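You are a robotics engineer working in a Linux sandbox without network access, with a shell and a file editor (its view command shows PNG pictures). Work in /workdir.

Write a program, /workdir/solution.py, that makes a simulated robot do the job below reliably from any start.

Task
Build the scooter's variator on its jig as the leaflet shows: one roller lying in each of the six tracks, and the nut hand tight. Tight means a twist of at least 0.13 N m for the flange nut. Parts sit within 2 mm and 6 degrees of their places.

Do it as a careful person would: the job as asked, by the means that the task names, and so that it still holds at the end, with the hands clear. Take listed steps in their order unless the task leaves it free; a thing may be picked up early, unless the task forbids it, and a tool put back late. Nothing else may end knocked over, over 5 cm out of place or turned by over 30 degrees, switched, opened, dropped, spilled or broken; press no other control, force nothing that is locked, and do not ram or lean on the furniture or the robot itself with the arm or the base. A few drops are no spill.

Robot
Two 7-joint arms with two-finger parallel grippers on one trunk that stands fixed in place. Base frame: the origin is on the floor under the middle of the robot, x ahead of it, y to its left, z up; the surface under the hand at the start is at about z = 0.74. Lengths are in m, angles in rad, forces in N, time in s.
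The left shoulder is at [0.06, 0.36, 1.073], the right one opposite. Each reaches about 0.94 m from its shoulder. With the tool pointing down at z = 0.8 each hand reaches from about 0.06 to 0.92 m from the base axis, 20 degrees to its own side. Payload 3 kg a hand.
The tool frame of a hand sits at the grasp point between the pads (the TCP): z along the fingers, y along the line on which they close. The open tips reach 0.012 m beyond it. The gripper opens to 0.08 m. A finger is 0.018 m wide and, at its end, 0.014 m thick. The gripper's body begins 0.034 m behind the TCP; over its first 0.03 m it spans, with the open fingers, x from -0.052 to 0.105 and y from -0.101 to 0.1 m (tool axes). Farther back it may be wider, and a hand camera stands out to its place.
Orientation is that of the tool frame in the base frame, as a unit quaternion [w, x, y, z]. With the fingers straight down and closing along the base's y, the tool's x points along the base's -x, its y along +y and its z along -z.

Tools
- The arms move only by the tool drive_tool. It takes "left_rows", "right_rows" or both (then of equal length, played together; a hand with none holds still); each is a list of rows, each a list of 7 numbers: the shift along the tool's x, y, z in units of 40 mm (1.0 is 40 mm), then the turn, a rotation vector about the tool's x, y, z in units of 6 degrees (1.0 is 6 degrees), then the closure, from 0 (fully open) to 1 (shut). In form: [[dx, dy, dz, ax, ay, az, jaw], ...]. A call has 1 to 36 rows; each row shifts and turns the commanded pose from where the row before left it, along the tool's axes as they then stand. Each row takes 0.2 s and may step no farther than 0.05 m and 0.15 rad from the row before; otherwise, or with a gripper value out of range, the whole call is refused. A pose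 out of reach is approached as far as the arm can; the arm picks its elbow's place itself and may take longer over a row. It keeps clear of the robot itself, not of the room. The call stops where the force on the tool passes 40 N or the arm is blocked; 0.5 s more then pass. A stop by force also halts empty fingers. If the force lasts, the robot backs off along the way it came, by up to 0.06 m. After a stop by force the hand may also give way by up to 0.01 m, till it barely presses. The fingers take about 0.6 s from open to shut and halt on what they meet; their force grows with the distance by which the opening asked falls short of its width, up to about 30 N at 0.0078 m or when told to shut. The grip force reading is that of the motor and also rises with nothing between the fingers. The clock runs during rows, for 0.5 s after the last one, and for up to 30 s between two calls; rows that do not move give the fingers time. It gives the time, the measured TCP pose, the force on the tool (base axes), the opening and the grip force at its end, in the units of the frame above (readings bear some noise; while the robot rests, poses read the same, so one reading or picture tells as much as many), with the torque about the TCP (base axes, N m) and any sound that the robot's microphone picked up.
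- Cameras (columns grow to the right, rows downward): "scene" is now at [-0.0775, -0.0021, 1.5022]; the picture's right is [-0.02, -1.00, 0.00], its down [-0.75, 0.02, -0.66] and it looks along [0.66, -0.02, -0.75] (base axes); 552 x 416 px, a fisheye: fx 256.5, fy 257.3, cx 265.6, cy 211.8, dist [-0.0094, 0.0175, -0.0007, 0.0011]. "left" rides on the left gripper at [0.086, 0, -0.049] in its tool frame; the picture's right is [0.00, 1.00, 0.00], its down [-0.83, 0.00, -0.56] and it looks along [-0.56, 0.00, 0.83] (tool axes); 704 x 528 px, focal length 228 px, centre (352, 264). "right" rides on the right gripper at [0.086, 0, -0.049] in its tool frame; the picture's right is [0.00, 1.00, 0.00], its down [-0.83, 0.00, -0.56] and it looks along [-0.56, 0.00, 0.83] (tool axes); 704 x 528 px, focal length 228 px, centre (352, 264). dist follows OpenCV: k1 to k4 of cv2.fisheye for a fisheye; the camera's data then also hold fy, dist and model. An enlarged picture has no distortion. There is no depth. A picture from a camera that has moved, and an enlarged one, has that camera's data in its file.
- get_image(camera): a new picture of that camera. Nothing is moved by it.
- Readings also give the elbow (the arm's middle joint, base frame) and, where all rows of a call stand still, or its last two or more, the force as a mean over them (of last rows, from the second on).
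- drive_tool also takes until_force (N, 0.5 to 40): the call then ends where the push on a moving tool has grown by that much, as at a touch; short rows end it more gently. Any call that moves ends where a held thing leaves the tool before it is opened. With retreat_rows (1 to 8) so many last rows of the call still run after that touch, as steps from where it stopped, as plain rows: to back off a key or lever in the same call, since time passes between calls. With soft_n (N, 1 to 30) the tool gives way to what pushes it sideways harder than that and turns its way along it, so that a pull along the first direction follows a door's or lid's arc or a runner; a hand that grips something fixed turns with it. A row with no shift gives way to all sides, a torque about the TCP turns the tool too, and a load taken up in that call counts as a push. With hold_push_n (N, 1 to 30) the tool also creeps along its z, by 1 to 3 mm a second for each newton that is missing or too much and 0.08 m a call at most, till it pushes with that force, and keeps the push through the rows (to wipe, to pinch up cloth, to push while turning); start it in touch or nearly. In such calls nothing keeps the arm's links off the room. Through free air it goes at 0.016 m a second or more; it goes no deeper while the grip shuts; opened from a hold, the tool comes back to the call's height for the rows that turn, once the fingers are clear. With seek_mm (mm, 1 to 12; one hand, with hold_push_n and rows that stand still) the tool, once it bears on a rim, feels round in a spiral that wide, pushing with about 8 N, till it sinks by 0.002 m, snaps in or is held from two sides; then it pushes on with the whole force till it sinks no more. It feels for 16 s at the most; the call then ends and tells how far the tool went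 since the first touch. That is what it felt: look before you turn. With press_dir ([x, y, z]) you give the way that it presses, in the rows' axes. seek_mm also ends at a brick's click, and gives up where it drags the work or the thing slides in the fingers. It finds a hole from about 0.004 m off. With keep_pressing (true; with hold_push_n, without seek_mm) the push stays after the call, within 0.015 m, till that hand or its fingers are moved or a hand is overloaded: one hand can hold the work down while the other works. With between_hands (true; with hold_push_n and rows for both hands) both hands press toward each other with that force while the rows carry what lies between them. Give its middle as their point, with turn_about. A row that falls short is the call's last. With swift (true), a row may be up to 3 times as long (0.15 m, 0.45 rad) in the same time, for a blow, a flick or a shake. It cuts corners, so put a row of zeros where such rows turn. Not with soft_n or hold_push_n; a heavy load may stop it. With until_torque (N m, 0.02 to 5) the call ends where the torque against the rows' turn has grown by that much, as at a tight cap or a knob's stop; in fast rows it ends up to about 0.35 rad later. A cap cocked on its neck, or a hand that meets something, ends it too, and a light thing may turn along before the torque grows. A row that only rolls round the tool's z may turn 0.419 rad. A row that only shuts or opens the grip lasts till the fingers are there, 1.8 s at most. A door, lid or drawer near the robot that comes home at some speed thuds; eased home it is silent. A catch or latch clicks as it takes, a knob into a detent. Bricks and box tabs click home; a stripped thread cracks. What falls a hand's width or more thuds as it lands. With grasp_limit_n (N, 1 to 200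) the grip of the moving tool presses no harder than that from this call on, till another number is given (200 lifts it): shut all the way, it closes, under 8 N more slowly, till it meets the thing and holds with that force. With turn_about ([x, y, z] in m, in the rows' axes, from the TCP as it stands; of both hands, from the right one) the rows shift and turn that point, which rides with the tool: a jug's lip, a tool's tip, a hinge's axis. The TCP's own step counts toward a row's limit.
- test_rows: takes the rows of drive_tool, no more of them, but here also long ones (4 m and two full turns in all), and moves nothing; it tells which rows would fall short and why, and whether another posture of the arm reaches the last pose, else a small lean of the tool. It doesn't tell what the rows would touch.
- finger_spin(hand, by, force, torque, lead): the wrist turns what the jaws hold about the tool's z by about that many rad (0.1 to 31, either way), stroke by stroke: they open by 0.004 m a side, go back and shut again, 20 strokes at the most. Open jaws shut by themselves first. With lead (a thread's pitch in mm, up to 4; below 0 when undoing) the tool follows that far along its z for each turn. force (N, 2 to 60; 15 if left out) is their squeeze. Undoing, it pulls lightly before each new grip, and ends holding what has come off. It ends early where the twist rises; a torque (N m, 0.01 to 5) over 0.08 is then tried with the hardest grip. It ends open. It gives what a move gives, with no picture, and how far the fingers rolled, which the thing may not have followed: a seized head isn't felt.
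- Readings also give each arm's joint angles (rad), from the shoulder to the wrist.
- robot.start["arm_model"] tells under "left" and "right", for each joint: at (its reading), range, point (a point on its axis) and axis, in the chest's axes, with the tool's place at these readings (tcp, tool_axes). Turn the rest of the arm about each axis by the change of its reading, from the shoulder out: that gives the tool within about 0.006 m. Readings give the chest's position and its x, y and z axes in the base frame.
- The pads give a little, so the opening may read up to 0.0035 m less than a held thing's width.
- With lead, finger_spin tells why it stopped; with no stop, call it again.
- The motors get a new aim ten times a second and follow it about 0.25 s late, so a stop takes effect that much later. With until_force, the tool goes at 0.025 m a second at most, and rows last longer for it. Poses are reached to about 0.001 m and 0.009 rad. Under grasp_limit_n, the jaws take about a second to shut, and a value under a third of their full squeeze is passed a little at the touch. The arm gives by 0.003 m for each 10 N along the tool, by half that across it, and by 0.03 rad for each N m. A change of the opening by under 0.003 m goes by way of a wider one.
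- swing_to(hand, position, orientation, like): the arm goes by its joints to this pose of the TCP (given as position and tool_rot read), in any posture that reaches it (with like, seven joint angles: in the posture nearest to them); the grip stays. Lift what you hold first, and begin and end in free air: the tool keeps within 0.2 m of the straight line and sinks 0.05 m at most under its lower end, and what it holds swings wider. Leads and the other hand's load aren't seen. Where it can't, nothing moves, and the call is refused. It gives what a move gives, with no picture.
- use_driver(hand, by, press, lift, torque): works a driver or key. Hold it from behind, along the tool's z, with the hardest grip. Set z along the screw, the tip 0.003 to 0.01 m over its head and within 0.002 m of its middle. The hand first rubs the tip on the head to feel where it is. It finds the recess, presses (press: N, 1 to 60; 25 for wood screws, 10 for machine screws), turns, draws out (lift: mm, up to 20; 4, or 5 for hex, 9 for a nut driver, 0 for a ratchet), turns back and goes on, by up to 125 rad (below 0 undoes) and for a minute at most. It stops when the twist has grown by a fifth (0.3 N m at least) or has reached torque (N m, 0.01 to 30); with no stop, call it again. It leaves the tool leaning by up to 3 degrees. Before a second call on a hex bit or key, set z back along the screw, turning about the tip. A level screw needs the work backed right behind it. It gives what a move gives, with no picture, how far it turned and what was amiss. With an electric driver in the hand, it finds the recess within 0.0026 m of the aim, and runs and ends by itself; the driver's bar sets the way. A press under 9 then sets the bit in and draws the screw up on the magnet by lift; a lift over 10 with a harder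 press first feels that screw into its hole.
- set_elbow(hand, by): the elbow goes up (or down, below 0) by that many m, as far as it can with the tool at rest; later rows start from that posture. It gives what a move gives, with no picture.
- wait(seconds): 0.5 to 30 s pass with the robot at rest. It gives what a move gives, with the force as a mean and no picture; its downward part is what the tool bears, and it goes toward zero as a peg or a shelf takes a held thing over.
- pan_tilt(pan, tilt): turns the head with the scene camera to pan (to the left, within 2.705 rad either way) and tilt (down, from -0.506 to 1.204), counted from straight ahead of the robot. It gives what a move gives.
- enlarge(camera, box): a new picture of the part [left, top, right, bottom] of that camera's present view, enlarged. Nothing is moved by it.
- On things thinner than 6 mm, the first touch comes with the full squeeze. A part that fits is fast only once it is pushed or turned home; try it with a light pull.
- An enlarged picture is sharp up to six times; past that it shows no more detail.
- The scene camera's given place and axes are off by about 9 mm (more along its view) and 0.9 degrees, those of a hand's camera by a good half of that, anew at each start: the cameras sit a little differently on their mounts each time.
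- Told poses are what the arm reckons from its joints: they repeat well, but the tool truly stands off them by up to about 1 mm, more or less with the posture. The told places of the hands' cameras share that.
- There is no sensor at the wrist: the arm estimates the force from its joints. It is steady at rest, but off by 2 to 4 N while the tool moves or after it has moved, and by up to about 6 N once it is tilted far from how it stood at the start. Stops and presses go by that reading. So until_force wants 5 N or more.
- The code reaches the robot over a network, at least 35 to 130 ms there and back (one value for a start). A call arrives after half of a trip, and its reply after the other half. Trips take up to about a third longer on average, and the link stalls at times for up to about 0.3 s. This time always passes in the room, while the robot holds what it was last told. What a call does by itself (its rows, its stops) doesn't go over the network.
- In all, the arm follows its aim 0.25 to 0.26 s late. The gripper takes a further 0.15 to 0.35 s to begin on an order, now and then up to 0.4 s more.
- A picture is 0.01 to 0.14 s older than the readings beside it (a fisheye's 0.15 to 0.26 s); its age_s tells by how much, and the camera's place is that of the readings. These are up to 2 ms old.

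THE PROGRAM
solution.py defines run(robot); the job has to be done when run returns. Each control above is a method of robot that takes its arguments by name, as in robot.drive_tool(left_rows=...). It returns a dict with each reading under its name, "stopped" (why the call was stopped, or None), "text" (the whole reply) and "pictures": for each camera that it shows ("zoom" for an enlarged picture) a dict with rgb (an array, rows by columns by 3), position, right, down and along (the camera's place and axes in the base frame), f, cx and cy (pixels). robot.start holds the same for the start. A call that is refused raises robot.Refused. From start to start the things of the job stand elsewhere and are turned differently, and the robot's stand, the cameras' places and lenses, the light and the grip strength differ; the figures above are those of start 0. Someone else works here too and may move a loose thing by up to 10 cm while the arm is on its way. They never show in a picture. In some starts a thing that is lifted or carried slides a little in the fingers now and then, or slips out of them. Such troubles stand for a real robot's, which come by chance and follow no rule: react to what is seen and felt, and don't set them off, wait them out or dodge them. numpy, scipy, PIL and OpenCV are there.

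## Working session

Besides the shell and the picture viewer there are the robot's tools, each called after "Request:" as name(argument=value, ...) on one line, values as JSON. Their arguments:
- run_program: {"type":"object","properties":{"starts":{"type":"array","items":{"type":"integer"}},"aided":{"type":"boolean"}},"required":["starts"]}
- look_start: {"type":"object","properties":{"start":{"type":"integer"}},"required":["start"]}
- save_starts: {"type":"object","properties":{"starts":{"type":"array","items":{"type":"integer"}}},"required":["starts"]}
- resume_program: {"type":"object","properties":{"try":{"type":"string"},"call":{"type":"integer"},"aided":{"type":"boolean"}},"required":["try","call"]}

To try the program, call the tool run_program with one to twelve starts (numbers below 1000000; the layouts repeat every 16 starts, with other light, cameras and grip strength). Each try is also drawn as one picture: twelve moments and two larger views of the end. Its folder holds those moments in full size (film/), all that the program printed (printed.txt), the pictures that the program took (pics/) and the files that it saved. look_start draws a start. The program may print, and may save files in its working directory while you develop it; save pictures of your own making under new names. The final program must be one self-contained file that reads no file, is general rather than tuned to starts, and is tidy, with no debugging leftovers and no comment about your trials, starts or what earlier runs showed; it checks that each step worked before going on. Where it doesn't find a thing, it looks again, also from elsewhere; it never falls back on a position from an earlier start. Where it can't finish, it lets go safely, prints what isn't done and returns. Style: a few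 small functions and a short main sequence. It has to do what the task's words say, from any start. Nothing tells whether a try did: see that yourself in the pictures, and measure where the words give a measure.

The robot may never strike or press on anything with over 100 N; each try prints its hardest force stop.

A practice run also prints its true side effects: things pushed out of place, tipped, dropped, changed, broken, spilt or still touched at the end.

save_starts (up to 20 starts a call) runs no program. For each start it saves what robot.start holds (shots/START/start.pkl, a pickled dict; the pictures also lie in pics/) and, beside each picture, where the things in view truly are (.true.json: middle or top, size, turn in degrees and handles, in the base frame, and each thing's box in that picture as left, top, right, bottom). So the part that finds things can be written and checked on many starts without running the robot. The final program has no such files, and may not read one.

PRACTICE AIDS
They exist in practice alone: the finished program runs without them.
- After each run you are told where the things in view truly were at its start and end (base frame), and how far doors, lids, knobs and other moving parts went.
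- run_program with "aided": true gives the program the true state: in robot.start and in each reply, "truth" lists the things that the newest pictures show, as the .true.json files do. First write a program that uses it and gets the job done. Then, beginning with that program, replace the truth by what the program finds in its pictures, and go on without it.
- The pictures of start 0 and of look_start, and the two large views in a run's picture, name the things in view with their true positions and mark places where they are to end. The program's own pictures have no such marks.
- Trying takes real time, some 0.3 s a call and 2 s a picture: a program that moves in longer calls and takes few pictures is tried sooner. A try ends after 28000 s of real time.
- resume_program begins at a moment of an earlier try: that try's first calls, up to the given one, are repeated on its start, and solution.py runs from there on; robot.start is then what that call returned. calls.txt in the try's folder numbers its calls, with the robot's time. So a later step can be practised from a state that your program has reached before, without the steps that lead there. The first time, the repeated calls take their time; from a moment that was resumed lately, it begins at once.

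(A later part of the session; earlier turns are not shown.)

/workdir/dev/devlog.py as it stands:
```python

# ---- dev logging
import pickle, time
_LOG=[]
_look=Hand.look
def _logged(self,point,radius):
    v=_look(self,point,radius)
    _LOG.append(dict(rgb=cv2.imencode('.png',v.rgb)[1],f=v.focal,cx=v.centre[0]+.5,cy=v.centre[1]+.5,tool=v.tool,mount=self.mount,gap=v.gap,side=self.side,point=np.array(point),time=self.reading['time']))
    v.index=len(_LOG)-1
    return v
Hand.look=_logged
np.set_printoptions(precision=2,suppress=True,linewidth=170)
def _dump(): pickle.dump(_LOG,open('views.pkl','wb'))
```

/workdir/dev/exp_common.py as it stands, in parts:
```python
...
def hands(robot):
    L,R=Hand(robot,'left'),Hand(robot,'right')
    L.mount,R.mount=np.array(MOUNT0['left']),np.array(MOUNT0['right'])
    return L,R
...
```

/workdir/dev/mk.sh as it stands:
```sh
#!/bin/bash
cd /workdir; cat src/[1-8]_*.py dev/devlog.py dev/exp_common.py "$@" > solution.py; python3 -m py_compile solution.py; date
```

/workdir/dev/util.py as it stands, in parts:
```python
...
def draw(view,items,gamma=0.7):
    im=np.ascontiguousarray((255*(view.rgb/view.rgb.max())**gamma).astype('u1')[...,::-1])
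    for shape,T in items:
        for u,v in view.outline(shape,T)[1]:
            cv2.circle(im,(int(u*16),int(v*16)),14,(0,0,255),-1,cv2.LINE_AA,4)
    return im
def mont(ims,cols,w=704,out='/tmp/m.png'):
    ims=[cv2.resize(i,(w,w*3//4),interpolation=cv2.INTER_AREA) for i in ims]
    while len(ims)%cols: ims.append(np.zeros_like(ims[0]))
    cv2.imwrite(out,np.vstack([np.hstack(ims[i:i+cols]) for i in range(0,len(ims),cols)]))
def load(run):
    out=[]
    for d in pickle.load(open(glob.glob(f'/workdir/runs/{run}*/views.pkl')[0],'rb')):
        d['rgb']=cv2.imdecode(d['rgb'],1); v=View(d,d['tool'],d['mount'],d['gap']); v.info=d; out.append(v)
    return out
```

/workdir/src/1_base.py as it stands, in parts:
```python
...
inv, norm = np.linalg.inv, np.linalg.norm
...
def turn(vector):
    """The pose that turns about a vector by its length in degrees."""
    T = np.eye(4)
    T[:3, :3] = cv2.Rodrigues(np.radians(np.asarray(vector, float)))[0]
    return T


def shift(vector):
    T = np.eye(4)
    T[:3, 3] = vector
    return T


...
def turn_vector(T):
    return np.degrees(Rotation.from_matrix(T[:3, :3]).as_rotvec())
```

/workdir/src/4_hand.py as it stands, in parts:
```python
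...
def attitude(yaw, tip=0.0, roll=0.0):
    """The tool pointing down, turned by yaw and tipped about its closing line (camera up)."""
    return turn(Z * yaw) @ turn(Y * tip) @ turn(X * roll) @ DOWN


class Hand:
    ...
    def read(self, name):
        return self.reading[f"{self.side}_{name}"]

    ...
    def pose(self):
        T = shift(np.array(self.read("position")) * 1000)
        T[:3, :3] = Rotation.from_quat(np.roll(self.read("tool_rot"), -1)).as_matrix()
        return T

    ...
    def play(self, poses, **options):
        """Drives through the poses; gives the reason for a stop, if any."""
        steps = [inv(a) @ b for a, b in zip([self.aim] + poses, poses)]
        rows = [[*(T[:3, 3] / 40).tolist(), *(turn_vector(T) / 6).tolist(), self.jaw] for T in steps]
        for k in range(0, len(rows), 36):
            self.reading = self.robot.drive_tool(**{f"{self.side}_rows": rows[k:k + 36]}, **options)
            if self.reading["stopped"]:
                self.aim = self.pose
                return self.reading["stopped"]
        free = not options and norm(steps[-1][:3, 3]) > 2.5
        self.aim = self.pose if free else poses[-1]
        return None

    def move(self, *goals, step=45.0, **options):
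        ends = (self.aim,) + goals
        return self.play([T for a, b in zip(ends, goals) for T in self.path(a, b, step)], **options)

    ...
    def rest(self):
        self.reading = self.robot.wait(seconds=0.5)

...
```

```bash
cd /workdir && cat runs/008_start0/printed.txt; cat > /tmp/a.py <<'E'
exec(open('/workdir/dev/util.py').read())
V=load('008'); print(len(V))
mont([draw(v,[]) for v in V[:20]],5,400)
E
python3 /tmp/a.py
```

```text
sheave 0 0.8085670830590193 [-0.02 -0.35 49.09] 60.33384230296371
[np.float64(30.333842302963717), np.float64(90.33384230296372), np.float64(150.33384230296372), np.float64(210.33384230296372), np.float64(270.3338423029637), np.float64(330.3338423029637)]
roller 1 0.58 [ 510.83 -387.99  748.34] [ 0.44  0.9  -0.  ]
above t 151.8 [ 510.9 -387.5  781. ] err [ 0.07  0.49 -0.84] [-0.23 -0.28  0.08] gap 24.0 grip 0.1 F [1.2, -0.1, 1.2] M [0.2, 0.09, 0.01] 
at t 153.4 [ 511.5 -387.7  756.6] err [ 0.67  0.29 -0.24] [-0.23 -0.28  0.01] gap 24.0 grip 0.0 F [0.9, 0.6, 2.6] M [-0.04, 0.15, 0.04] 
shut t 154.6 [ 511.3 -387.8  756.1] err [ 0.47  0.19 -0.74] [-0.23 -0.28  0.01] gap 14.7 grip 30.0 F [0.7, 0.5, 2.5] M [0.07, 0.11, 0.03] 
 held 2 0.78 [0.54 0.53 8.26] [-0.26  0.03  8.52] [-1. -0. -0.] [-1.  0.  0.]
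 posture [589.25   0.58  31.23  87.21]
over t 162.8 [686.4 -27.6 878.4] err [ 0.24 -0.92 -1.88] [ 0.03 -0.14  0.05] gap 14.7 grip 29.8 F [0.4, -1.9, 1.0] M [0.11, -0.09, -0.02] 
down t 165.3 [686.7 -26.8 831.3] err [ 0.54 -0.12  1.02] [-0.04 -0.06 -0.3 ] gap 14.7 grip 29.5 F [1.2, -1.0, 2.5] M [0.07, 0.03, -0.1] 
open t 167.0 [686.7 -26.8 831.3] err [ 0.54 -0.12  1.02] [-0.01  0.45 -0.28] gap 18.7 grip 0.0 F [0.6, -0.9, 1.4] M [-0.02, 0.09, -0.04] 
sheave 5 0.8027515451896826 [ 0.08 -0.55 49.46] 60.35517449240265
 seated 0.4 r 19.582086515960277 a -362.31666992468286 z 18.48399710177773
roller 6 0.62 [ 523.64 -195.04  748.32] [ 0.48  0.88 -0.  ]
above t 180.2 [ 523.9 -195.4  782.2] err [ 0.26 -0.36  0.38] [0.11 0.44 0.01] gap 24.0 grip 0.1 F [0.2, 0.2, 2.0] M [0.09, -0.01, -0.11] 
at t 181.7 [ 523.6 -194.8  763.8] err [-0.04  0.24  6.98] [-0.03 -0.58 -0.24] gap 22.7 grip 0.1 F [-9.5, -3.3, 21.7] M [0.4, -0.32, 0.0] 
shut t 182.9 [ 525.6 -192.   763.7] err [1.96 3.04 6.88] [ 0.13 -0.86 -0.02] gap 11.8 grip 30.0 F [-2.8, 3.2, 16.1] M [0.33, -0.3, -0.08] 
 held 7 0.74 [-0.   -0.26 15.48] [-0.22 -0.18 16.14] [0. 1. 0.] [-0.01  1.    0.03]
 posture [636.76   0.99  49.83  58.16]
over t 188.3 [693.8   1.7 897.9] err [ 0.96 -0.12  0.01] [0.13 0.23 0.21] gap 11.8 grip 30.6 F [-0.1, -0.4, 1.2] M [0.2, -0.01, -0.17] 
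down t 191.1 [693.    1.9 848.8] err [0.16 0.08 0.91] [ 0.1  -0.34 -0.38] gap 11.8 grip 30.1 F [0.5, 0.7, 1.5] M [-0.02, -0.06, -0.04] 
open t 192.6 [693.    1.9 848.7] err [0.16 0.08 0.81] [ 0.1  -0.34 -0.38] gap 15.8 grip 0.1 F [0.5, 0.8, 1.5] M [-0.05, -0.02, -0.04] 
sheave 10 0.8016209910859083 [ 0.14 -0.38 49.35] 60.36092315111502
 seated 0.55 r 21.273483868107263 a -0.32336433304604384 z 17.098149619379797
roller 11 0.68 [ 606.36 -305.81  759.65] [ 0.98  0.21 -0.  ]
above t 204.3 [ 606.8 -305.5  793.4] err [0.44 0.31 0.25] [-0.04  0.34  0.05] gap 23.8 grip 0.2 F [-0.7, -0.9, 1.9] M [0.0, -0.29, -0.05] 
at t 205.9 [ 606.  -306.   768.2] err [-0.36 -0.19  0.05] [-0.11 -0.01 -0.07] gap 23.8 grip 0.1 F [0.4, -0.4, 2.2] M [0.08, -0.06, -0.09] 
shut t 207.0 [ 605.9 -306.   768.2] err [-0.46 -0.19  0.05] [-0.11 -0.01 -0.07] gap 14.7 grip 30.6 F [0.5, -0.4, 1.9] M [0.02, -0.14, -0.08] 
 held 12 0.77 [-0.39  0.13  8.55] [-0.72 -0.01  8.84] [-1.  0.  0.] [-1. -0.  0.]
 posture [688.04   9.46  65.5   36.18]
over t 212.8 [712.8  22.4 881.8] err [-0.18 -0.35  0.94] [0.24 0.15 0.13] gap 14.7 grip 30.3 F [-1.3, -0.5, 1.2] M [-0.01, -0.27, 0.06] 
down t 215.6 [713.6  22.9 831.2] err [0.62 0.15 0.34] [-0.1  -0.23 -0.3 ] gap 14.7 grip 29.7 F [-0.5, 0.7, 2.5] M [0.05, -0.05, -0.05] 
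open t 217.2 [713.6  22.7 831.1] err [ 0.62 -0.05  0.24] [-0.1  -0.23 -0.3 ] gap 18.9 grip 0.2 F [-1.4, 1.4, 1.2] M [-0.12, -0.23, -0.02] 
sheave 15 0.7902752410709315 [ 0.17 -0.52 49.17] 60.342274799939865
 seated 0.14 r 19.629196101892784 a -4.468746572691742 z 17.379743046285398
roller 16 0.6 [ 739.01 -196.46  759.84] [ 0.51  0.86 -0.01]
above t 228.2 [ 739.2 -196.3  793.7] err [0.19 0.16 0.36] [ 0.33 -0.09 -0.14] gap 24.0 grip 0.1 F [0.4, -0.5, 2.0] M [0.29, 0.1, -0.15] 
at t 229.8 [ 739.  -197.1  768.4] err [-0.01 -0.64  0.06] [-0.22  0.06 -0.14] gap 24.0 grip 0.0 F [0.8, 0.0, 2.7] M [0.08, 0.21, -0.13] 
shut t 231.0 [ 739.1 -197.1  768.3] err [ 0.09 -0.64 -0.04] [-0.22  0.06 -0.14] gap 12.2 grip 29.9 F [0.5, -0.2, 2.7] M [0.18, 0.13, -0.21] 
 held 17 0.72 [0.32 0.59 8.56] [-0.13  0.08  8.77] [0.   1.   0.01] [ 0.    1.   -0.02]
 posture [679.61   1.15  58.37  -1.06]
over t 235.9 [736.2 -99.  890.7] err [   0.31 -102.06    0.46] [  0.59   0.27 -31.14] gap 0.0 grip 23.3 F [0.5, 0.4, 0.5] M [0.02, -0.05, -0.11] ['heard: thud', 'stopped in row 7 (right hand): the held thing left the tool; the commanded pose is now the measured one']
down t 241.1 [737.    1.  839.1] err [ 1.11 -2.06 -1.14] [-0.15  0.22 -0.56] gap 0.0 grip 23.1 F [1.2, -0.9, 1.0] M [0.02, 0.01, -0.08] 
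open t 242.6 [737.    0.9 839.5] err [ 1.11 -2.16 -0.74] [-0.15  0.22 -0.56] gap 4.0 grip 0.1 F [1.1, -0.2, 0.6] M [0.17, 0.05, -0.02] 
sheave 20 0.6021419629750413 [ 0.52 -0.17 49.32] 63.44542033229236
 seated 0.13 r 22.6975114050833 a 14.23449795483885 z 17.49269144465859
roller 21 0.68 [ 520.   -349.75  747.9 ] [0.15 0.99 0.04]
above t 257.2 [ 520.3 -349.2  781.6] err [0.3  0.55 0.2 ] [-0.25 -0.06  0.13] gap 24.0 grip 0.1 F [0.5, 0.0, 1.2] M [-0.04, -0.02, -0.03] 
at t 258.8 [ 520.9 -349.1  763.7] err [0.9  0.65 7.3 ] [-0.22 -0.8   0.05] gap 23.2 grip 0.1 F [-5.6, -2.0, 20.8] M [0.18, -0.59, -0.08] 
shut t 260.0 [ 522.9 -349.4  765.6] err [2.9  0.35 9.2 ] [-0.35 -0.3  -0.04] gap 8.6 grip 30.1 F [-1.6, -1.4, 23.9] M [0.05, -0.05, -0.28] 
 held 22 0.37 [ 0.75  1.02 15.79] [ 6.56  0.16 17.09] [-1.   -0.   -0.05] [-0.99 -0.   -0.11]
 posture [645.61  37.95  55.84  -9.38]
over t 265.9 [726.1 -49.6 889.8] err [-0.05 -0.36 -2.3 ] [-0.32  0.35  0.2 ] gap 0.0 grip 22.6 F [1.7, -2.1, -2.0] M [0.31, 0.24, -0.04] 
down t 268.5 [726.2 -48.1 842.7] err [0.05 1.14 0.6 ] [ 0.16 -0.03 -0.05] gap 0.0 grip 22.1 F [1.7, -2.0, 0.8] M [0.3, 0.17, 0.03] 
open t 269.8 [726.4 -49.  843. ] err [0.25 0.24 0.9 ] [ 0.16 -0.11 -0.19] gap 4.0 grip 0.0 F [1.8, -1.3, -0.1] M [0.14, 0.22, 0.17] 
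sheave 25 0.6010157903995034 [ 0.76 -0.09 49.34] 63.38590879689907
 seated 0.12 r 22.36325251389683 a -358.6971783207846 z 17.368191066536497
roller 26 0.67 [ 705.64 -304.73  759.72] [0.4  0.92 0.01]
above t 282.0 [ 705.  -305.2  793.2] err [-0.64 -0.47 -0.02] [-0.2   0.16 -0.14] gap 23.7 grip 0.0 F [0.5, -0.9, 2.2] M [0.03, -0.04, 0.03] 
at t 283.6 [ 707.7 -304.   773. ] err [2.06 0.73 4.78] [ 1.32 -0.98 -0.02] gap 23.7 grip 0.1 F [-1.6, -1.5, 11.3] M [0.64, -0.5, -0.05] 
shut t 285.0 [ 707.7 -304.1  772.9] err [2.06 0.63 4.68] [ 1.43 -1.   -0.02] gap 12.2 grip 30.2 F [-0.7, -0.9, 12.0] M [0.55, -0.43, -0.08] 
 held 27 0.73 [ 1.68 -1.86 13.22] [ 1.36 -0.21 13.8 ] [0.   1.   0.02] [-0.    1.    0.04]
 posture [663.83   1.58  53.74  51.7 ]
over t 290.4 [738.  -22.3 894.9] err [-0.42  0.92 -0.53] [-0.11 -0.07  0.21] gap 12.2 grip 30.5 F [0.5, -1.2, 1.3] M [0.08, 0.11, 0.06] 
down t 293.0 [738.2 -22.3 846.8] err [-0.22  0.92  1.37] [-0.14 -0.18  0.21] gap 12.2 grip 29.8 F [1.8, 0.1, 2.5] M [0.11, 0.14, -0.12] 
open t 294.3 [738.4 -23.5 846.6] err [-0.02 -0.28  1.17] [-0.14 -0.17 -0.26] gap 16.2 grip 0.0 F [1.8, 0.4, 1.9] M [0.05, 0.16, -0.02] 
sheave 30 0.6015767250450544 [ 0.65 -0.08 49.51] 63.402179967622104
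 seated 0.16 r 25.85324732396657 a -352.65724350226054 z 18.01794647216866
31
```

View /tmp/m.png

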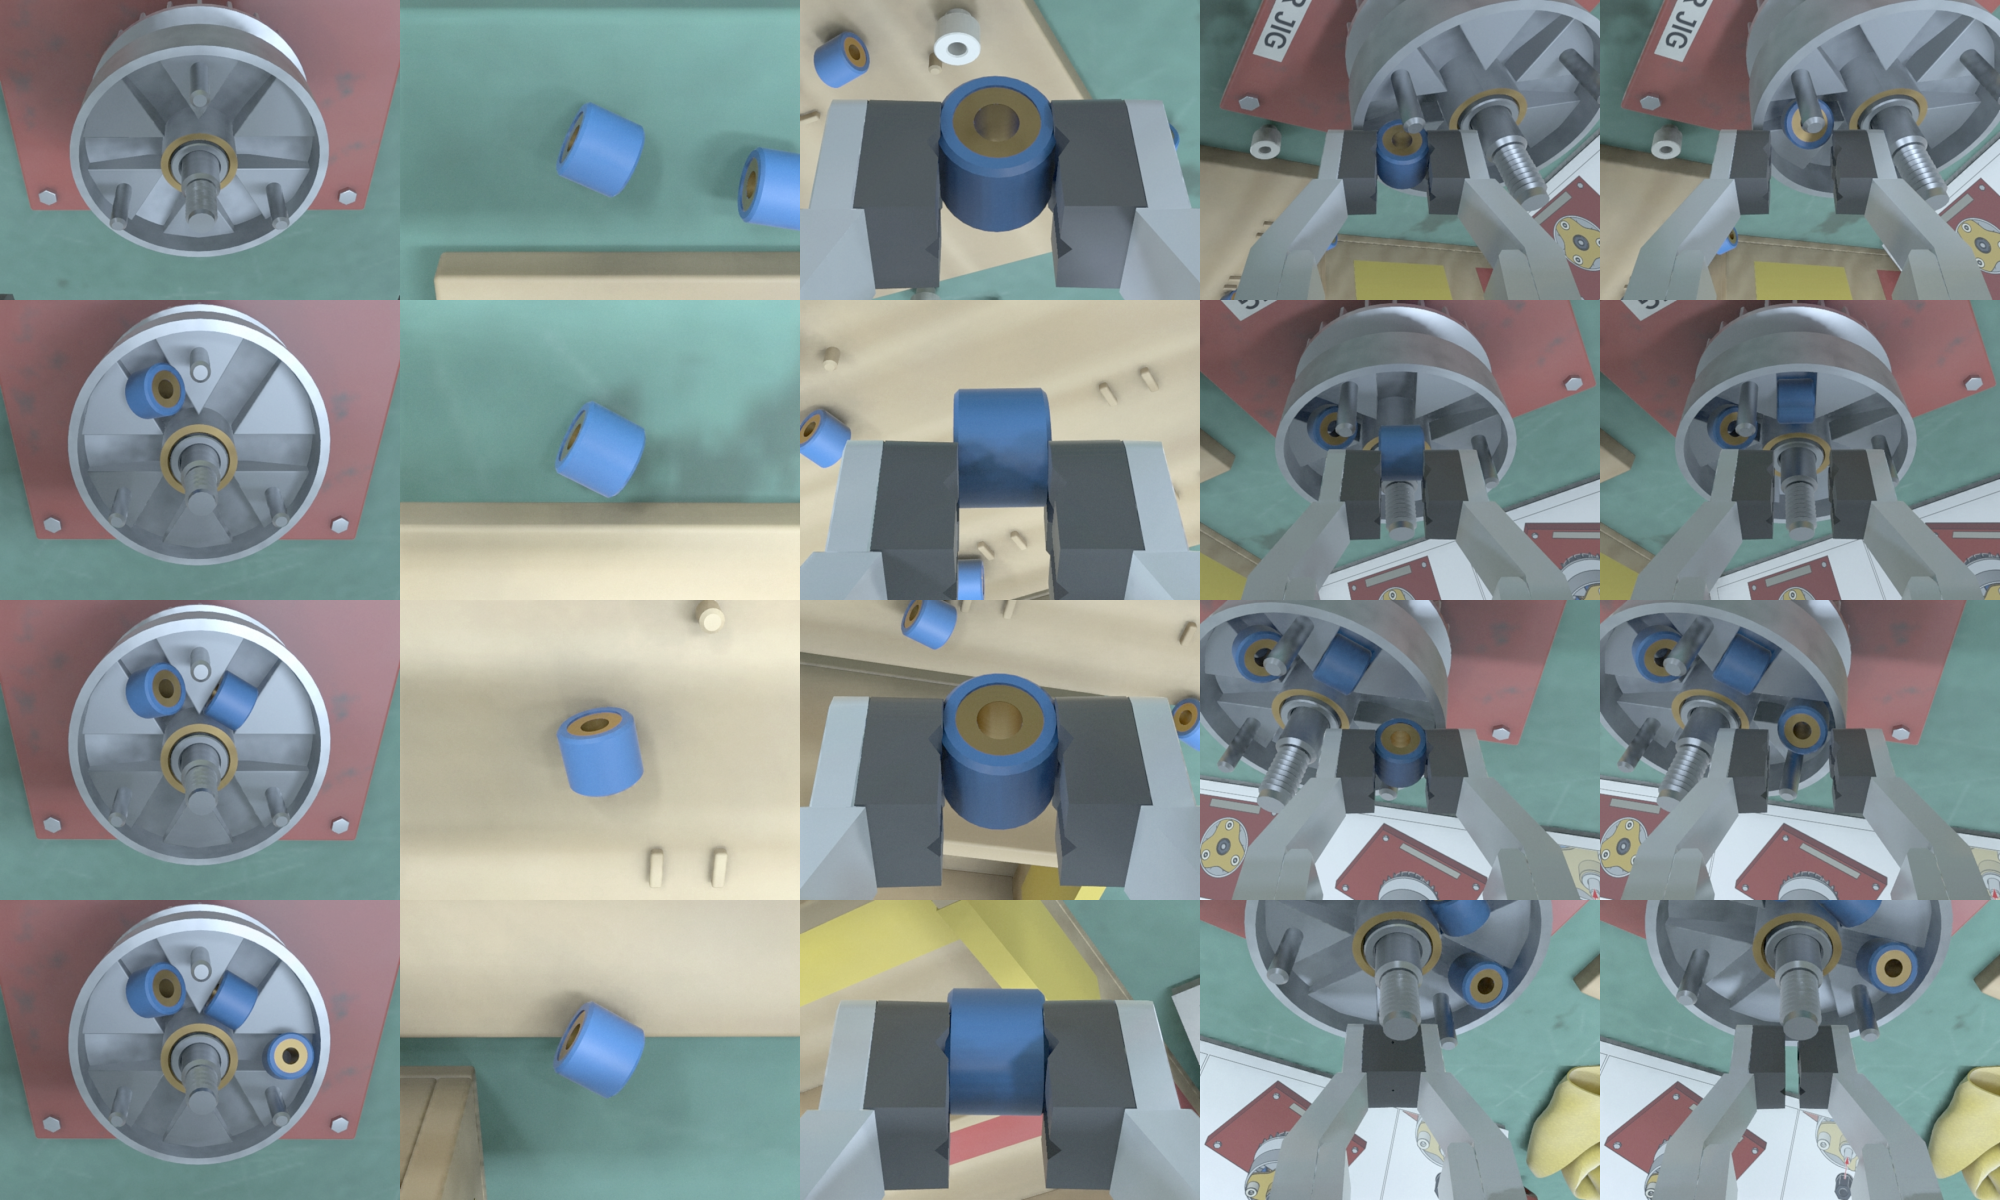

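```bash
cd /workdir && python3 - <<'E'
s=open('src/4_hand.py').read()
s=s.replace('''        free = not options and norm(steps[-1][:3, 3]) > 2.5
        self.aim = self.pose if free else poses[-1]
''','''        self.aim = poses[-1]
''')
open('src/4_hand.py','w').write(s)
E
cat > dev/e3.py <<'E'
def s2(h,tag):
    print('%-10s t %6.1f'%(tag,h.reading['time']),'e',h.pose[:3,3]-h.aim[:3,3],'r',turn_vector(h.pose@inv(h.aim)),'F',h.read('wrist_force'),'q',h.read('joint angles'),h.reading['stopped'] or '')
def body(robot):
    L,R=hands(robot)
    rng=np.random.default_rng(0)
    R.rest(); s2(R,'start')
    for k in range(8):
        G=shift((640+rng.uniform(-40,40),-60+rng.uniform(-40,40),900))@attitude(rng.uniform(-60,120))
        print('---',G[:3,3])
        R.move(G); s2(R,'long'); R.rest(); s2(R,'rest')
        R.play([R.aim]*3); s2(R,'zeros')
        R.move(shift(-Z*20)@R.aim,step=5); s2(R,'down5'); R.rest(); s2(R,'rest')
        R.move(shift(-Z*10)@R.aim,step=2.5,until_force=8); s2(R,'down2.5F'); R.rest(); s2(R,'rest')
        A=R.aim
        R.play([shift(Z*4)@A,shift(Z*4)@A,A]); s2(R,'hop')
        R.play([A@turn(Z*3),A@turn(Z*3),A]); s2(R,'twist')
        R.play([shift(Z*4)@A,shift(Z*4)@A,A,A,A,A]); s2(R,'hop+hold')
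        R.move(shift((600+rng.uniform(-40,40),-300,900))@attitude(rng.uniform(-60,120))); s2(R,'away')
E
dev/mk.sh dev/e3.py
```

```text
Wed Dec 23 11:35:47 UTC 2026
```

Request:
run_program(starts=[0])

```text
start 0: the program ran to its end; ended at 144 s after 89 calls; force stops 0; side effects: none; picture: runs/009_start0/film.png
truly, at the start (base frame, m): dark shim middle [0.554, 0.353, 0.763], turned -86.0 degrees; steel sleeve middle [0.658, 0.434, 0.754], turned 30.0 degrees; sliding sheave middle [0.656, 0.33, 0.771], turned -86.0 degrees; ramp plate middle [0.661, 0.195, 0.77], turned -86.0 degrees; bright washer middle [0.563, 0.224, 0.763], turned -86.0 degrees; roller weight middle [0.511, -0.388, 0.748], turned 154.0 degrees; roller weight middle [0.524, -0.195, 0.748], turned -29.0 degrees; roller weight middle [0.606, -0.306, 0.76], turned 102.0 degrees; roller weight middle [0.739, -0.196, 0.76], turned 149.0 degrees; roller weight middle [0.52, -0.35, 0.748], turned 170.0 degrees; roller weight middle [0.706, -0.304, 0.76], turned 156.0 degrees; guide bush middle [0.564, -0.299, 0.759], turned 157.0 degrees; guide bush middle [0.671, -0.122, 0.747], turned -77.0 degrees; guide bush middle [0.551, -0.096, 0.747], turned 28.0 degrees; flange nut middle [0.614, 0.061, 0.747], turned -14.0 degrees; roller board middle [0.64, -0.285, 0.749], turned -90.0 degrees
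truly, at the end (base frame, m): dark shim middle [0.554, 0.353, 0.763], turned -86.0 degrees; steel sleeve middle [0.658, 0.434, 0.754], turned 30.0 degrees; sliding sheave middle [0.656, 0.33, 0.771], turned -86.0 degrees; ramp plate middle [0.661, 0.195, 0.77], turned -86.0 degrees; bright washer middle [0.563, 0.224, 0.763], turned -86.0 degrees; roller weight middle [0.511, -0.388, 0.748], turned 154.0 degrees; roller weight middle [0.524, -0.195, 0.748], turned -29.0 degrees; roller weight middle [0.606, -0.306, 0.76], turned 102.0 degrees; roller weight middle [0.739, -0.196, 0.76], turned 149.0 degrees; roller weight middle [0.52, -0.35, 0.748], turned 170.0 degrees; roller weight middle [0.706, -0.304, 0.76], turned 156.0 degrees; guide bush middle [0.564, -0.299, 0.759], turned 157.0 degrees; guide bush middle [0.671, -0.122, 0.747], turned -77.0 degrees; guide bush middle [0.551, -0.096, 0.747], turned 28.0 degrees; flange nut middle [0.614, 0.061, 0.747], turned -14.0 degrees; roller board middle [0.64, -0.285, 0.749], turned -90.0 degrees
rest       t  115.3 e [-0.38  0.29 -0.3 ] r [ 0.04 -0.25  0.04] F [1.0, -0.6, 1.4] q [0.26, 0.583, 0.218, 1.766, -0.168, 0.806, 1.18] 
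down2.5F   t  116.9 e [-0.58  0.39  0.2 ] r [ 0.07 -0.14  0.04] F [-0.1, -0.6, 1.5] q [0.264, 0.599, 0.213, 1.768, -0.171, 0.789, 1.182] 
rest       t  118.0 e [-0.48  0.39  0.4 ] r [ 0.04 -0.25  0.04] F [-0.2, -0.8, 1.3] q [0.264, 0.599, 0.213, 1.768, -0.171, 0.789, 1.182] 
hop        t  119.2 e [-0.48  0.29 -0.2 ] r [ 0.07 -0.14  0.04] F [-0.6, -0.6, 1.8] q [0.264, 0.6, 0.213, 1.768, -0.169, 0.789, 1.182] 
twist      t  120.4 e [-0.38  0.69 -0.2 ] r [ 0.07 -0.14 -0.21] F [-0.8, -1.0, 1.8] q [0.267, 0.6, 0.211, 1.766, -0.169, 0.789, 1.187] 
hop+hold   t  122.2 e [-0.38  0.79  0.2 ] r [ 0.07 -0.14  0.3 ] F [-0.6, -1.0, 1.5] q [0.265, 0.6, 0.211, 1.766, -0.169, 0.791, 1.18] 
away       t  125.3 e [-0.52  0.2   0.1 ] r [ 0.22  0.07 -0.01] F [-0.8, 1.4, -0.2] q [-0.269, 0.302, 0.377, 2.178, -0.168, 0.688, -0.38] 
--- [624.82 -61.13 900.  ]
long       t  128.3 e [-0.92  0.53 -0.4 ] r [-0.   -0.    0.19] F [1.3, -1.6, 0.8] q [-0.066, 0.569, 0.611, 1.852, -0.422, 0.853, -0.997] 
rest       t  129.4 e [-0.82  0.23 -0.1 ] r [-0.   -0.    0.12] F [1.2, -1.0, 0.5] q [-0.068, 0.567, 0.611, 1.854, -0.422, 0.852, -0.995] 
zeros      t  130.6 e [-0.82  0.23 -0.1 ] r [-0.   -0.    0.12] F [1.1, -1.0, 0.6] q [-0.068, 0.567, 0.611, 1.854, -0.422, 0.852, -0.995] 
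down5      t  132.2 e [-0.32  0.53  0.1 ] r [-0.   -0.    0.12] F [0.5, -0.6, 2.9] q [-0.052, 0.602, 0.59, 1.855, -0.445, 0.819, -0.981] 
rest       t  133.3 e [-0.32  0.43  0.3 ] r [-0.   -0.    0.12] F [0.5, -0.4, 2.5] q [-0.052, 0.6, 0.59, 1.855, -0.445, 0.819, -0.981] 
down2.5F   t  134.9 e [-0.22 -0.17 -0.1 ] r [-0.   -0.    0.03] F [0.3, -0.3, 2.5] q [-0.045, 0.62, 0.579, 1.854, -0.457, 0.803, -0.976] 
rest       t  136.0 e [-0.22 -0.07  0.2 ] r [-0.   -0.    0.12] F [0.6, -0.2, 2.1] q [-0.045, 0.62, 0.579, 1.854, -0.457, 0.803, -0.976] 
hop        t  137.2 e [-0.12 -0.07 -0.4 ] r [-0.   -0.    0.03] F [0.5, -0.2, 1.3] q [-0.045, 0.62, 0.578, 1.854, -0.457, 0.803, -0.976] 
twist      t  138.4 e [-0.22  0.23  0.1 ] r [-0.   -0.    0.19] F [0.4, 0.1, 1.4] q [-0.044, 0.62, 0.578, 1.854, -0.457, 0.803, -0.977] 
hop+hold   t  140.2 e [-0.12  0.13  0.  ] r [-0.   -0.    0.19] F [0.0, 0.5, 2.2] q [-0.044, 0.62, 0.578, 1.854, -0.456, 0.803, -0.977] 
away       t  144.2 e [-0.52  0.3  -0.3 ] r [ 0.11  0.   -0.05] F [0.7, 0.8, 0.2] q [-0.155, 0.333, 0.264, 2.115, -0.127, 0.709, 0.115]
```

```bash
cd /workdir && cat runs/009_start0/printed.txt | cut -c1-170
```

```text
start      t    1.1 e [0. 0. 0.] r [0. 0. 0.] F [0.2, 0.0, 0.2] q [0.117, -0.206, 0.112, 2.154, 0.024, 1.192, 0.216] 
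--- [650.96 -78.42 900.  ]
long       t    3.8 e [ 0.34 -0.08  0.4 ] r [-0.05 -0.1  -0.1 ] F [1.0, -0.3, 1.4] q [0.319, 0.524, 0.14, 1.796, -0.098, 0.829, 1.426] 
rest       t    4.8 e [0.04 0.22 0.1 ] r [-0.05 -0.1   0.01] F [1.0, -0.4, 1.3] q [0.319, 0.524, 0.14, 1.798, -0.098, 0.827, 1.426] 
zeros      t    6.0 e [0.04 0.22 0.1 ] r [-0.05 -0.1   0.01] F [0.9, -0.4, 1.1] q [0.319, 0.524, 0.14, 1.798, -0.098, 0.827, 1.426] 
down5      t    7.7 e [0.24 0.32 0.  ] r [-0.05 -0.1   0.01] F [1.2, 0.3, 2.1] q [0.323, 0.557, 0.134, 1.799, -0.103, 0.791, 1.428] 
rest       t    8.8 e [0.34 0.32 0.2 ] r [-0.05 -0.1   0.01] F [1.2, 0.3, 1.8] q [0.323, 0.557, 0.134, 1.799, -0.103, 0.791, 1.428] 
down2.5F   t   10.4 e [0.34 0.22 0.3 ] r [-0.05 -0.1   0.01] F [0.7, -0.4, 1.2] q [0.325, 0.574, 0.131, 1.799, -0.105, 0.773, 1.429] 
rest       t   11.5 e [0.34 0.22 0.4 ] r [-0.05 -0.1   0.01] F [0.9, -0.5, 0.8] q [0.325, 0.574, 0.131, 1.799, -0.105, 0.773, 1.429] 
hop        t   12.7 e [-0.46  0.22  0.3 ] r [-0.05 -0.1   0.01] F [0.7, -0.3, 1.1] q [0.325, 0.572, 0.131, 1.803, -0.105, 0.773, 1.429] 
twist      t   13.9 e [-0.56  0.42  0.3 ] r [-0.05 -0.1   0.16] F [1.3, -0.3, 0.4] q [0.326, 0.571, 0.131, 1.803, -0.105, 0.773, 1.428] 
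hop+hold   t   15.7 e [-0.46  0.42  0.4 ] r [-0.05 -0.1   0.16] F [1.1, 0.1, 0.1] q [0.326, 0.571, 0.131, 1.803, -0.105, 0.773, 1.428] 
away       t   21.2 e [-0.32 -0.5   0.1 ] r [ 0.24 -0.25  0.37] F [1.1, 0.1, -0.1] q [-0.365, 0.164, 0.475, 2.382, -0.124, 0.613, -1.307] 
--- [673.02 -51.47 900.  ]
long       t   23.8 e [-0.22 -0.43  0.2 ] r [-0.    0.    0.14] F [1.1, -0.5, 1.4] q [0.096, 0.658, 0.442, 1.637, -0.335, 0.922, -0.586] 
rest       t   24.9 e [-0.42 -0.43  0.3 ] r [-0.    0.    0.14] F [1.2, -0.4, 0.8] q [0.096, 0.658, 0.442, 1.639, -0.335, 0.922, -0.586] 
zeros      t   26.1 e [-0.42 -0.43  0.2 ] r [-0.    0.    0.14] F [1.1, -0.3, 0.8] q [0.096, 0.658, 0.442, 1.637, -0.335, 0.922, -0.586] 
down5      t   27.7 e [-0.02 -0.13  0.  ] r [-0.    0.    0.14] F [1.2, -0.6, 2.3] q [0.105, 0.689, 0.429, 1.639, -0.349, 0.888, -0.579] 
rest       t   28.8 e [ 0.08 -0.23  0.3 ] r [-0.    0.    0.14] F [1.1, -0.4, 1.8] q [0.105, 0.689, 0.429, 1.639, -0.349, 0.888, -0.579] 
down2.5F   t   30.4 e [ 0.48 -0.33 -0.2 ] r [-0.    0.    0.14] F [0.8, 0.1, 1.5] q [0.108, 0.707, 0.422, 1.639, -0.356, 0.873, -0.576] 
rest       t   31.5 e [ 0.38 -0.33 -0.2 ] r [-0.    0.    0.14] F [0.6, 0.2, 1.2] q [0.108, 0.707, 0.422, 1.639, -0.356, 0.873, -0.576] 
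hop        t   32.7 e [-0.02 -0.33 -0.1 ] r [-0.    0.    0.14] F [0.8, 0.8, 2.3] q [0.108, 0.705, 0.422, 1.641, -0.354, 0.873, -0.576] 
twist      t   33.9 e [0.28 0.27 0.5 ] r [-0.03 -0.16  0.05] F [-0.2, 0.6, 0.9] q [0.112, 0.707, 0.421, 1.639, -0.354, 0.873, -0.572] 
hop+hold   t   35.6 e [-0.02 -0.03  0.4 ] r [-0.03 -0.16  0.05] F [-0.4, 0.0, 1.0] q [0.11, 0.705, 0.421, 1.641, -0.354, 0.871, -0.572] 
away       t   38.2 e [-0.39 -0.1   0.1 ] r [-0.09  0.07 -0.01] F [1.2, 0.2, 1.5] q [-0.456, 0.295, 0.564, 2.225, -0.251, 0.682, -1.606] 
--- [665.27 -99.78 900.  ]
long       t   41.0 e [ 0.33 -0.02 -0.4 ] r [-0.08 -0.08  0.13] F [-0.8, 0.2, -0.1] q [-0.059, 0.602, 0.529, 1.765, -0.382, 0.876, -1.011] 
rest       t   42.1 e [ 0.33 -0.02 -0.4 ] r [-0.08 -0.08  0.13] F [-0.6, 0.0, -0.1] q [-0.059, 0.602, 0.529, 1.765, -0.382, 0.876, -1.011] 
zeros      t   43.3 e [ 0.33 -0.02 -0.4 ] r [-0.08 -0.08  0.13] F [-0.5, 0.1, 0.0] q [-0.059, 0.602, 0.529, 1.765, -0.382, 0.876, -1.011] 
down5      t   45.6 e [ 0.43 -0.12  0.  ] r [-0.08 -0.08  0.13] F [0.4, 0.7, 1.9] q [-0.049, 0.634, 0.511, 1.766, -0.401, 0.845, -0.998] 
rest       t   46.7 e [ 0.43 -0.12  0.  ] r [-0.08 -0.08  0.13] F [0.4, 0.6, 1.7] q [-0.049, 0.634, 0.511, 1.766, -0.401, 0.845, -0.998] 
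down2.5F   t   48.2 e [ 0.03  0.18 -0.1 ] r [-0.08 -0.08  0.13] F [0.1, -0.2, 2.7] q [-0.042, 0.651, 0.503, 1.768, -0.41, 0.829, -0.993] 
rest       t   49.3 e [0.13 0.18 0.1 ] r [-0.08 -0.08  0.13] F [0.1, -0.2, 2.5] q [-0.042, 0.651, 0.503, 1.768, -0.41, 0.827, -0.993] 
hop        t   50.5 e [0.23 0.08 0.3 ] r [-0.08 -0.08  0.13] F [-0.1, 0.4, 2.1] q [-0.042, 0.651, 0.503, 1.766, -0.41, 0.829, -0.993] 
twist      t   51.7 e [0.13 0.18 0.2 ] r [-0.08 -0.08 -0.12] F [-0.1, 0.1, -0.1] q [-0.04, 0.651, 0.503, 1.768, -0.408, 0.829, -0.99] 
hop+hold   t   53.6 e [ 0.13  0.08 -0.2 ] r [ 0.08 -0.08 -0.12] F [0.4, 0.5, 0.9] q [-0.04, 0.651, 0.501, 1.768, -0.408, 0.827, -0.99] 
away       t   55.8 e [-0.39 -0.2   0.  ] r [0.25 0.04 0.11] F [1.3, 1.1, 1.8] q [-0.38, 0.171, 0.49, 2.374, -0.131, 0.62, -1.035] 
--- [614.05 -30.95 900.  ]
long       t   58.1 e [ 0.35  0.55 -0.3 ] r [-0.22 -0.07 -0.16] F [0.2, -0.5, 1.1] q [0.159, 0.534, 0.415, 1.833, -0.286, 0.834, 0.066] 
rest       t   59.2 e [ 0.05  0.45 -0.2 ] r [-0.18 -0.18  0.1 ] F [0.4, -0.3, 0.7] q [0.157, 0.534, 0.417, 1.834, -0.286, 0.833, 0.063] 
zeros      t   60.5 e [ 0.05  0.45 -0.2 ] r [-0.18 -0.18  0.1 ] F [0.4, -0.4, 0.9] q [0.157, 0.534, 0.417, 1.834, -0.286, 0.833, 0.063] 
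down5      t   62.1 e [-0.25  0.35  0.  ] r [-0.18 -0.18  0.1 ] F [0.3, -0.1, 2.0] q [0.168, 0.567, 0.403, 1.838, -0.302, 0.798, 0.073] 
rest       t   63.2 e [-0.35  0.35  0.  ] r [-0.18 -0.18  0.1 ] F [0.4, -0.3, 1.6] q [0.168, 0.565, 0.403, 1.838, -0.302, 0.796, 0.073] 
down2.5F   t   64.8 e [0.15 0.35 0.3 ] r [-0.18 -0.18  0.1 ] F [0.6, 0.3, 2.2] q [0.173, 0.585, 0.396, 1.838, -0.311, 0.78, 0.079] 
rest       t   65.9 e [0.05 0.35 0.5 ] r [-0.18 -0.18  0.1 ] F [0.6, 0.5, 2.0] q [0.173, 0.583, 0.396, 1.838, -0.311, 0.78, 0.079] 
hop        t   67.1 e [ 0.05  0.25 -0.2 ] r [-0.18 -0.18  0.1 ] F [0.0, 0.1, 1.6] q [0.173, 0.585, 0.394, 1.838, -0.311, 0.78, 0.079] 
twist      t   68.3 e [-0.05  0.35  0.1 ] r [-0.18 -0.18  0.1 ] F [0.9, 0.6, 1.0] q [0.173, 0.583, 0.394, 1.838, -0.311, 0.78, 0.079] 
hop+hold   t   70.1 e [ 0.25  0.35 -0.6 ] r [-0.11 -0.04 -0.01] F [0.4, 0.0, 0.9] q [0.175, 0.585, 0.394, 1.838, -0.309, 0.778, 0.079] 
away       t   72.5 e [-0.08  0.2   0.1 ] r [0.32 0.16 0.24] F [0.8, 0.7, 0.7] q [-0.216, 0.213, 0.326, 2.299, -0.101, 0.646, -0.101] 
--- [602.27 -90.06 900.  ]
long       t   74.7 e [ 0.03  0.16 -0.6 ] r [ 0.08  0.31 -0.04] F [-0.4, -1.3, 1.0] q [0.002, 0.443, 0.48, 1.995, -0.283, 0.773, -0.41] 
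rest       t   75.8 e [-0.07 -0.04 -0.4 ] r [ 0.24  0.27 -0.2 ] F [-0.2, -1.1, 0.7] q [0.002, 0.442, 0.48, 1.997, -0.281, 0.77, -0.41] 
zeros      t   76.9 e [-0.07 -0.04 -0.4 ] r [ 0.24  0.27 -0.2 ] F [-0.2, -1.0, 0.8] q [0.002, 0.442, 0.48, 1.997, -0.281, 0.77, -0.41] 
down5      t   78.5 e [ 0.03  0.16 -0.2 ] r [ 0.14  0.21 -0.2 ] F [-0.3, -0.6, 2.2] q [0.016, 0.478, 0.463, 1.998, -0.305, 0.735, -0.394] 
rest       t   79.6 e [0.13 0.16 0.  ] r [ 0.24  0.27 -0.2 ] F [-0.3, -0.6, 1.9] q [0.016, 0.478, 0.463, 1.998, -0.305, 0.735, -0.394] 
down2.5F   t   81.2 e [-0.87  0.06  0.2 ] r [ 0.24  0.27 -0.2 ] F [0.1, -0.1, 1.7] q [-0.002, 0.501, 0.48, 2.0, -0.335, 0.719, -0.374] 
rest       t   82.3 e [-0.77  0.06  0.4 ] r [ 0.24  0.27 -0.2 ] F [0.1, 0.0, 1.4] q [-0.003, 0.501, 0.48, 2.0, -0.335, 0.719, -0.374] 
hop        t   83.5 e [-0.77  0.06 -0.1 ] r [ 0.24  0.27 -0.2 ] F [-0.4, 0.0, 1.3] q [-0.002, 0.501, 0.478, 2.0, -0.335, 0.719, -0.374] 
twist      t   84.7 e [-0.87  0.16 -0.3 ] r [ 0.24  0.27 -0.04] F [-0.1, 0.1, 0.4] q [-0.002, 0.503, 0.478, 2.0, -0.335, 0.719, -0.375] 
hop+hold   t   86.5 e [-0.77  0.16 -0.2 ] r [ 0.24  0.27 -0.2 ] F [0.1, -0.3, 1.0] q [-0.002, 0.501, 0.478, 2.0, -0.335, 0.719, -0.375] 
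away       t   88.5 e [ 0.12  0.4  -0.5 ] r [0.21 0.1  0.16] F [0.1, 0.4, 1.0] q [-0.309, 0.295, 0.417, 2.196, -0.18, 0.684, -0.658] 
--- [630.69 -20.22 900.  ]
long       t   91.5 e [-0.59  0.12 -0.8 ] r [-0.04  0.16  0.26] F [-0.6, -0.9, 1.4] q [-0.003, 0.651, 0.627, 1.733, -0.464, 0.915, -1.223] 
rest       t   92.6 e [-0.39 -0.28 -0.7 ] r [-0.1   0.06  0.11] F [-0.3, -0.5, 1.2] q [-0.005, 0.651, 0.627, 1.735, -0.464, 0.911, -1.222] 
zeros      t   93.8 e [-0.39 -0.28 -0.8 ] r [-0.1   0.06  0.11] F [-0.2, -0.4, 1.3] q [-0.005, 0.651, 0.627, 1.735, -0.464, 0.911, -1.222] 
down5      t   95.4 e [-0.39  0.22 -0.3 ] r [0.06 0.1  0.11] F [-0.5, 0.4, 1.8] q [0.009, 0.682, 0.607, 1.735, -0.483, 0.881, -1.21] 
rest       t   96.5 e [-0.39  0.12  0.  ] r [-0.1   0.06  0.11] F [-0.4, 0.4, 1.5] q [0.009, 0.681, 0.607, 1.735, -0.483, 0.881, -1.21] 
down2.5F   t   98.1 e [-0.09  0.12 -0.5 ] r [-0.1   0.06  0.11] F [-0.3, 0.1, 1.9] q [0.016, 0.7, 0.597, 1.735, -0.494, 0.866, -1.204] 
rest       t   99.4 e [-0.19  0.22  0.  ] r [-0.1   0.06  0.11] F [-0.4, -0.1, 1.6] q [0.016, 0.698, 0.597, 1.735, -0.494, 0.866, -1.204] 
hop        t  100.6 e [-0.29  0.52  0.4 ] r [-0.1   0.06  0.11] F [-0.4, 0.0, 1.3] q [0.016, 0.698, 0.597, 1.735, -0.492, 0.867, -1.204] 
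twist      t  101.8 e [-0.29  0.32  0.3 ] r [ 0.02  0.26 -0.05] F [-0.7, 0.3, 1.2] q [0.016, 0.696, 0.595, 1.735, -0.49, 0.866, -1.203] 
hop+hold   t  103.6 e [-0.29  0.32  0.2 ] r [ 0.02  0.26 -0.15] F [-0.5, 0.5, 1.3] q [0.017, 0.696, 0.595, 1.735, -0.49, 0.866, -1.201] 
away       t  106.4 e [ 0.26 -0.2  -0.1 ] r [ 0.11 -0.2  -0.11] F [0.7, 0.3, 0.8] q [-0.316, 0.302, 0.424, 2.189, -0.192, 0.682, -0.754] 
--- [655.08 -68.89 900.  ]
long       t  110.3 e [-0.48  0.19  0.3 ] r [-0.07 -0.22  0.04] F [0.1, -0.9, 0.5] q [0.257, 0.55, 0.225, 1.763, -0.159, 0.843, 1.176] 
rest       t  111.5 e [-0.48 -0.01  0.2 ] r [-0.07 -0.22  0.04] F [0.2, -0.2, 0.7] q [0.255, 0.55, 0.225, 1.763, -0.159, 0.843, 1.175] 
zeros      t  112.6 e [-0.48 -0.01  0.2 ] r [-0.07 -0.22  0.04] F [0.1, -0.3, 0.6] q [0.255, 0.55, 0.225, 1.763, -0.159, 0.843, 1.175] 
down5      t  114.2 e [-0.48  0.39 -0.5 ] r [ 0.07 -0.14  0.04] F [0.8, -0.5, 1.6] q [0.262, 0.583, 0.216, 1.766, -0.168, 0.806, 1.18] 
rest       t  115.3 e [-0.38  0.29 -0.3 ] r [ 0.04 -0.25  0.04] F [1.0, -0.6, 1.4] q [0.26, 0.583, 0.218, 1.766, -0.168, 0.806, 1.18] 
down2.5F   t  116.9 e [-0.58  0.39  0.2 ] r [ 0.07 -0.14  0.04] F [-0.1, -0.6, 1.5] q [0.264, 0.599, 0.213, 1.768, -0.171, 0.789, 1.182] 
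rest       t  118.0 e [-0.48  0.39  0.4 ] r [ 0.04 -0.25  0.04] F [-0.2, -0.8, 1.3] q [0.264, 0.599, 0.213, 1.768, -0.171, 0.789, 1.182] 
hop        t  119.2 e [-0.48  0.29 -0.2 ] r [ 0.07 -0.14  0.04] F [-0.6, -0.6, 1.8] q [0.264, 0.6, 0.213, 1.768, -0.169, 0.789, 1.182] 
twist      t  120.4 e [-0.38  0.69 -0.2 ] r [ 0.07 -0.14 -0.21] F [-0.8, -1.0, 1.8] q [0.267, 0.6, 0.211, 1.766, -0.169, 0.789, 1.187] 
hop+hold   t  122.2 e [-0.38  0.79  0.2 ] r [ 0.07 -0.14  0.3 ] F [-0.6, -1.0, 1.5] q [0.265, 0.6, 0.211, 1.766, -0.169, 0.791, 1.18] 
away       t  125.3 e [-0.52  0.2   0.1 ] r [ 0.22  0.07 -0.01] F [-0.8, 1.4, -0.2] q [-0.269, 0.302, 0.377, 2.178, -0.168, 0.688, -0.38] 
--- [624.82 -61.13 900.  ]
long       t  128.3 e [-0.92  0.53 -0.4 ] r [-0.   -0.    0.19] F [1.3, -1.6, 0.8] q [-0.066, 0.569, 0.611, 1.852, -0.422, 0.853, -0.997] 
rest       t  129.4 e [-0.82  0.23 -0.1 ] r [-0.   -0.    0.12] F [1.2, -1.0, 0.5] q [-0.068, 0.567, 0.611, 1.854, -0.422, 0.852, -0.995] 
zeros      t  130.6 e [-0.82  0.23 -0.1 ] r [-0.   -0.    0.12] F [1.1, -1.0, 0.6] q [-0.068, 0.567, 0.611, 1.854, -0.422, 0.852, -0.995] 
down5      t  132.2 e [-0.32  0.53  0.1 ] r [-0.   -0.    0.12] F [0.5, -0.6, 2.9] q [-0.052, 0.602, 0.59, 1.855, -0.445, 0.819, -0.981] 
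rest       t  133.3 e [-0.32  0.43  0.3 ] r [-0.   -0.    0.12] F [0.5, -0.4, 2.5] q [-0.052, 0.6, 0.59, 1.855, -0.445, 0.819, -0.981] 
down2.5F   t  134.9 e [-0.22 -0.17 -0.1 ] r [-0.   -0.    0.03] F [0.3, -0.3, 2.5] q [-0.045, 0.62, 0.579, 1.854, -0.457, 0.803, -0.976] 
rest       t  136.0 e [-0.22 -0.07  0.2 ] r [-0.   -0.    0.12] F [0.6, -0.2, 2.1] q [-0.045, 0.62, 0.579, 1.854, -0.457, 0.803, -0.976] 
hop        t  137.2 e [-0.12 -0.07 -0.4 ] r [-0.   -0.    0.03] F [0.5, -0.2, 1.3] q [-0.045, 0.62, 0.578, 1.854, -0.457, 0.803, -0.976] 
twist      t  138.4 e [-0.22  0.23  0.1 ] r [-0.   -0.    0.19] F [0.4, 0.1, 1.4] q [-0.044, 0.62, 0.578, 1.854, -0.457, 0.803, -0.977] 
hop+hold   t  140.2 e [-0.12  0.13  0.  ] r [-0.   -0.    0.19] F [0.0, 0.5, 2.2] q [-0.044, 0.62, 0.578, 1.854, -0.456, 0.803, -0.977] 
away       t  144.2 e [-0.52  0.3  -0.3 ] r [ 0.11  0.   -0.05] F [0.7, 0.8, 0.2] q [-0.155, 0.333, 0.264, 2.115, -0.127, 0.709, 0.115] 
```

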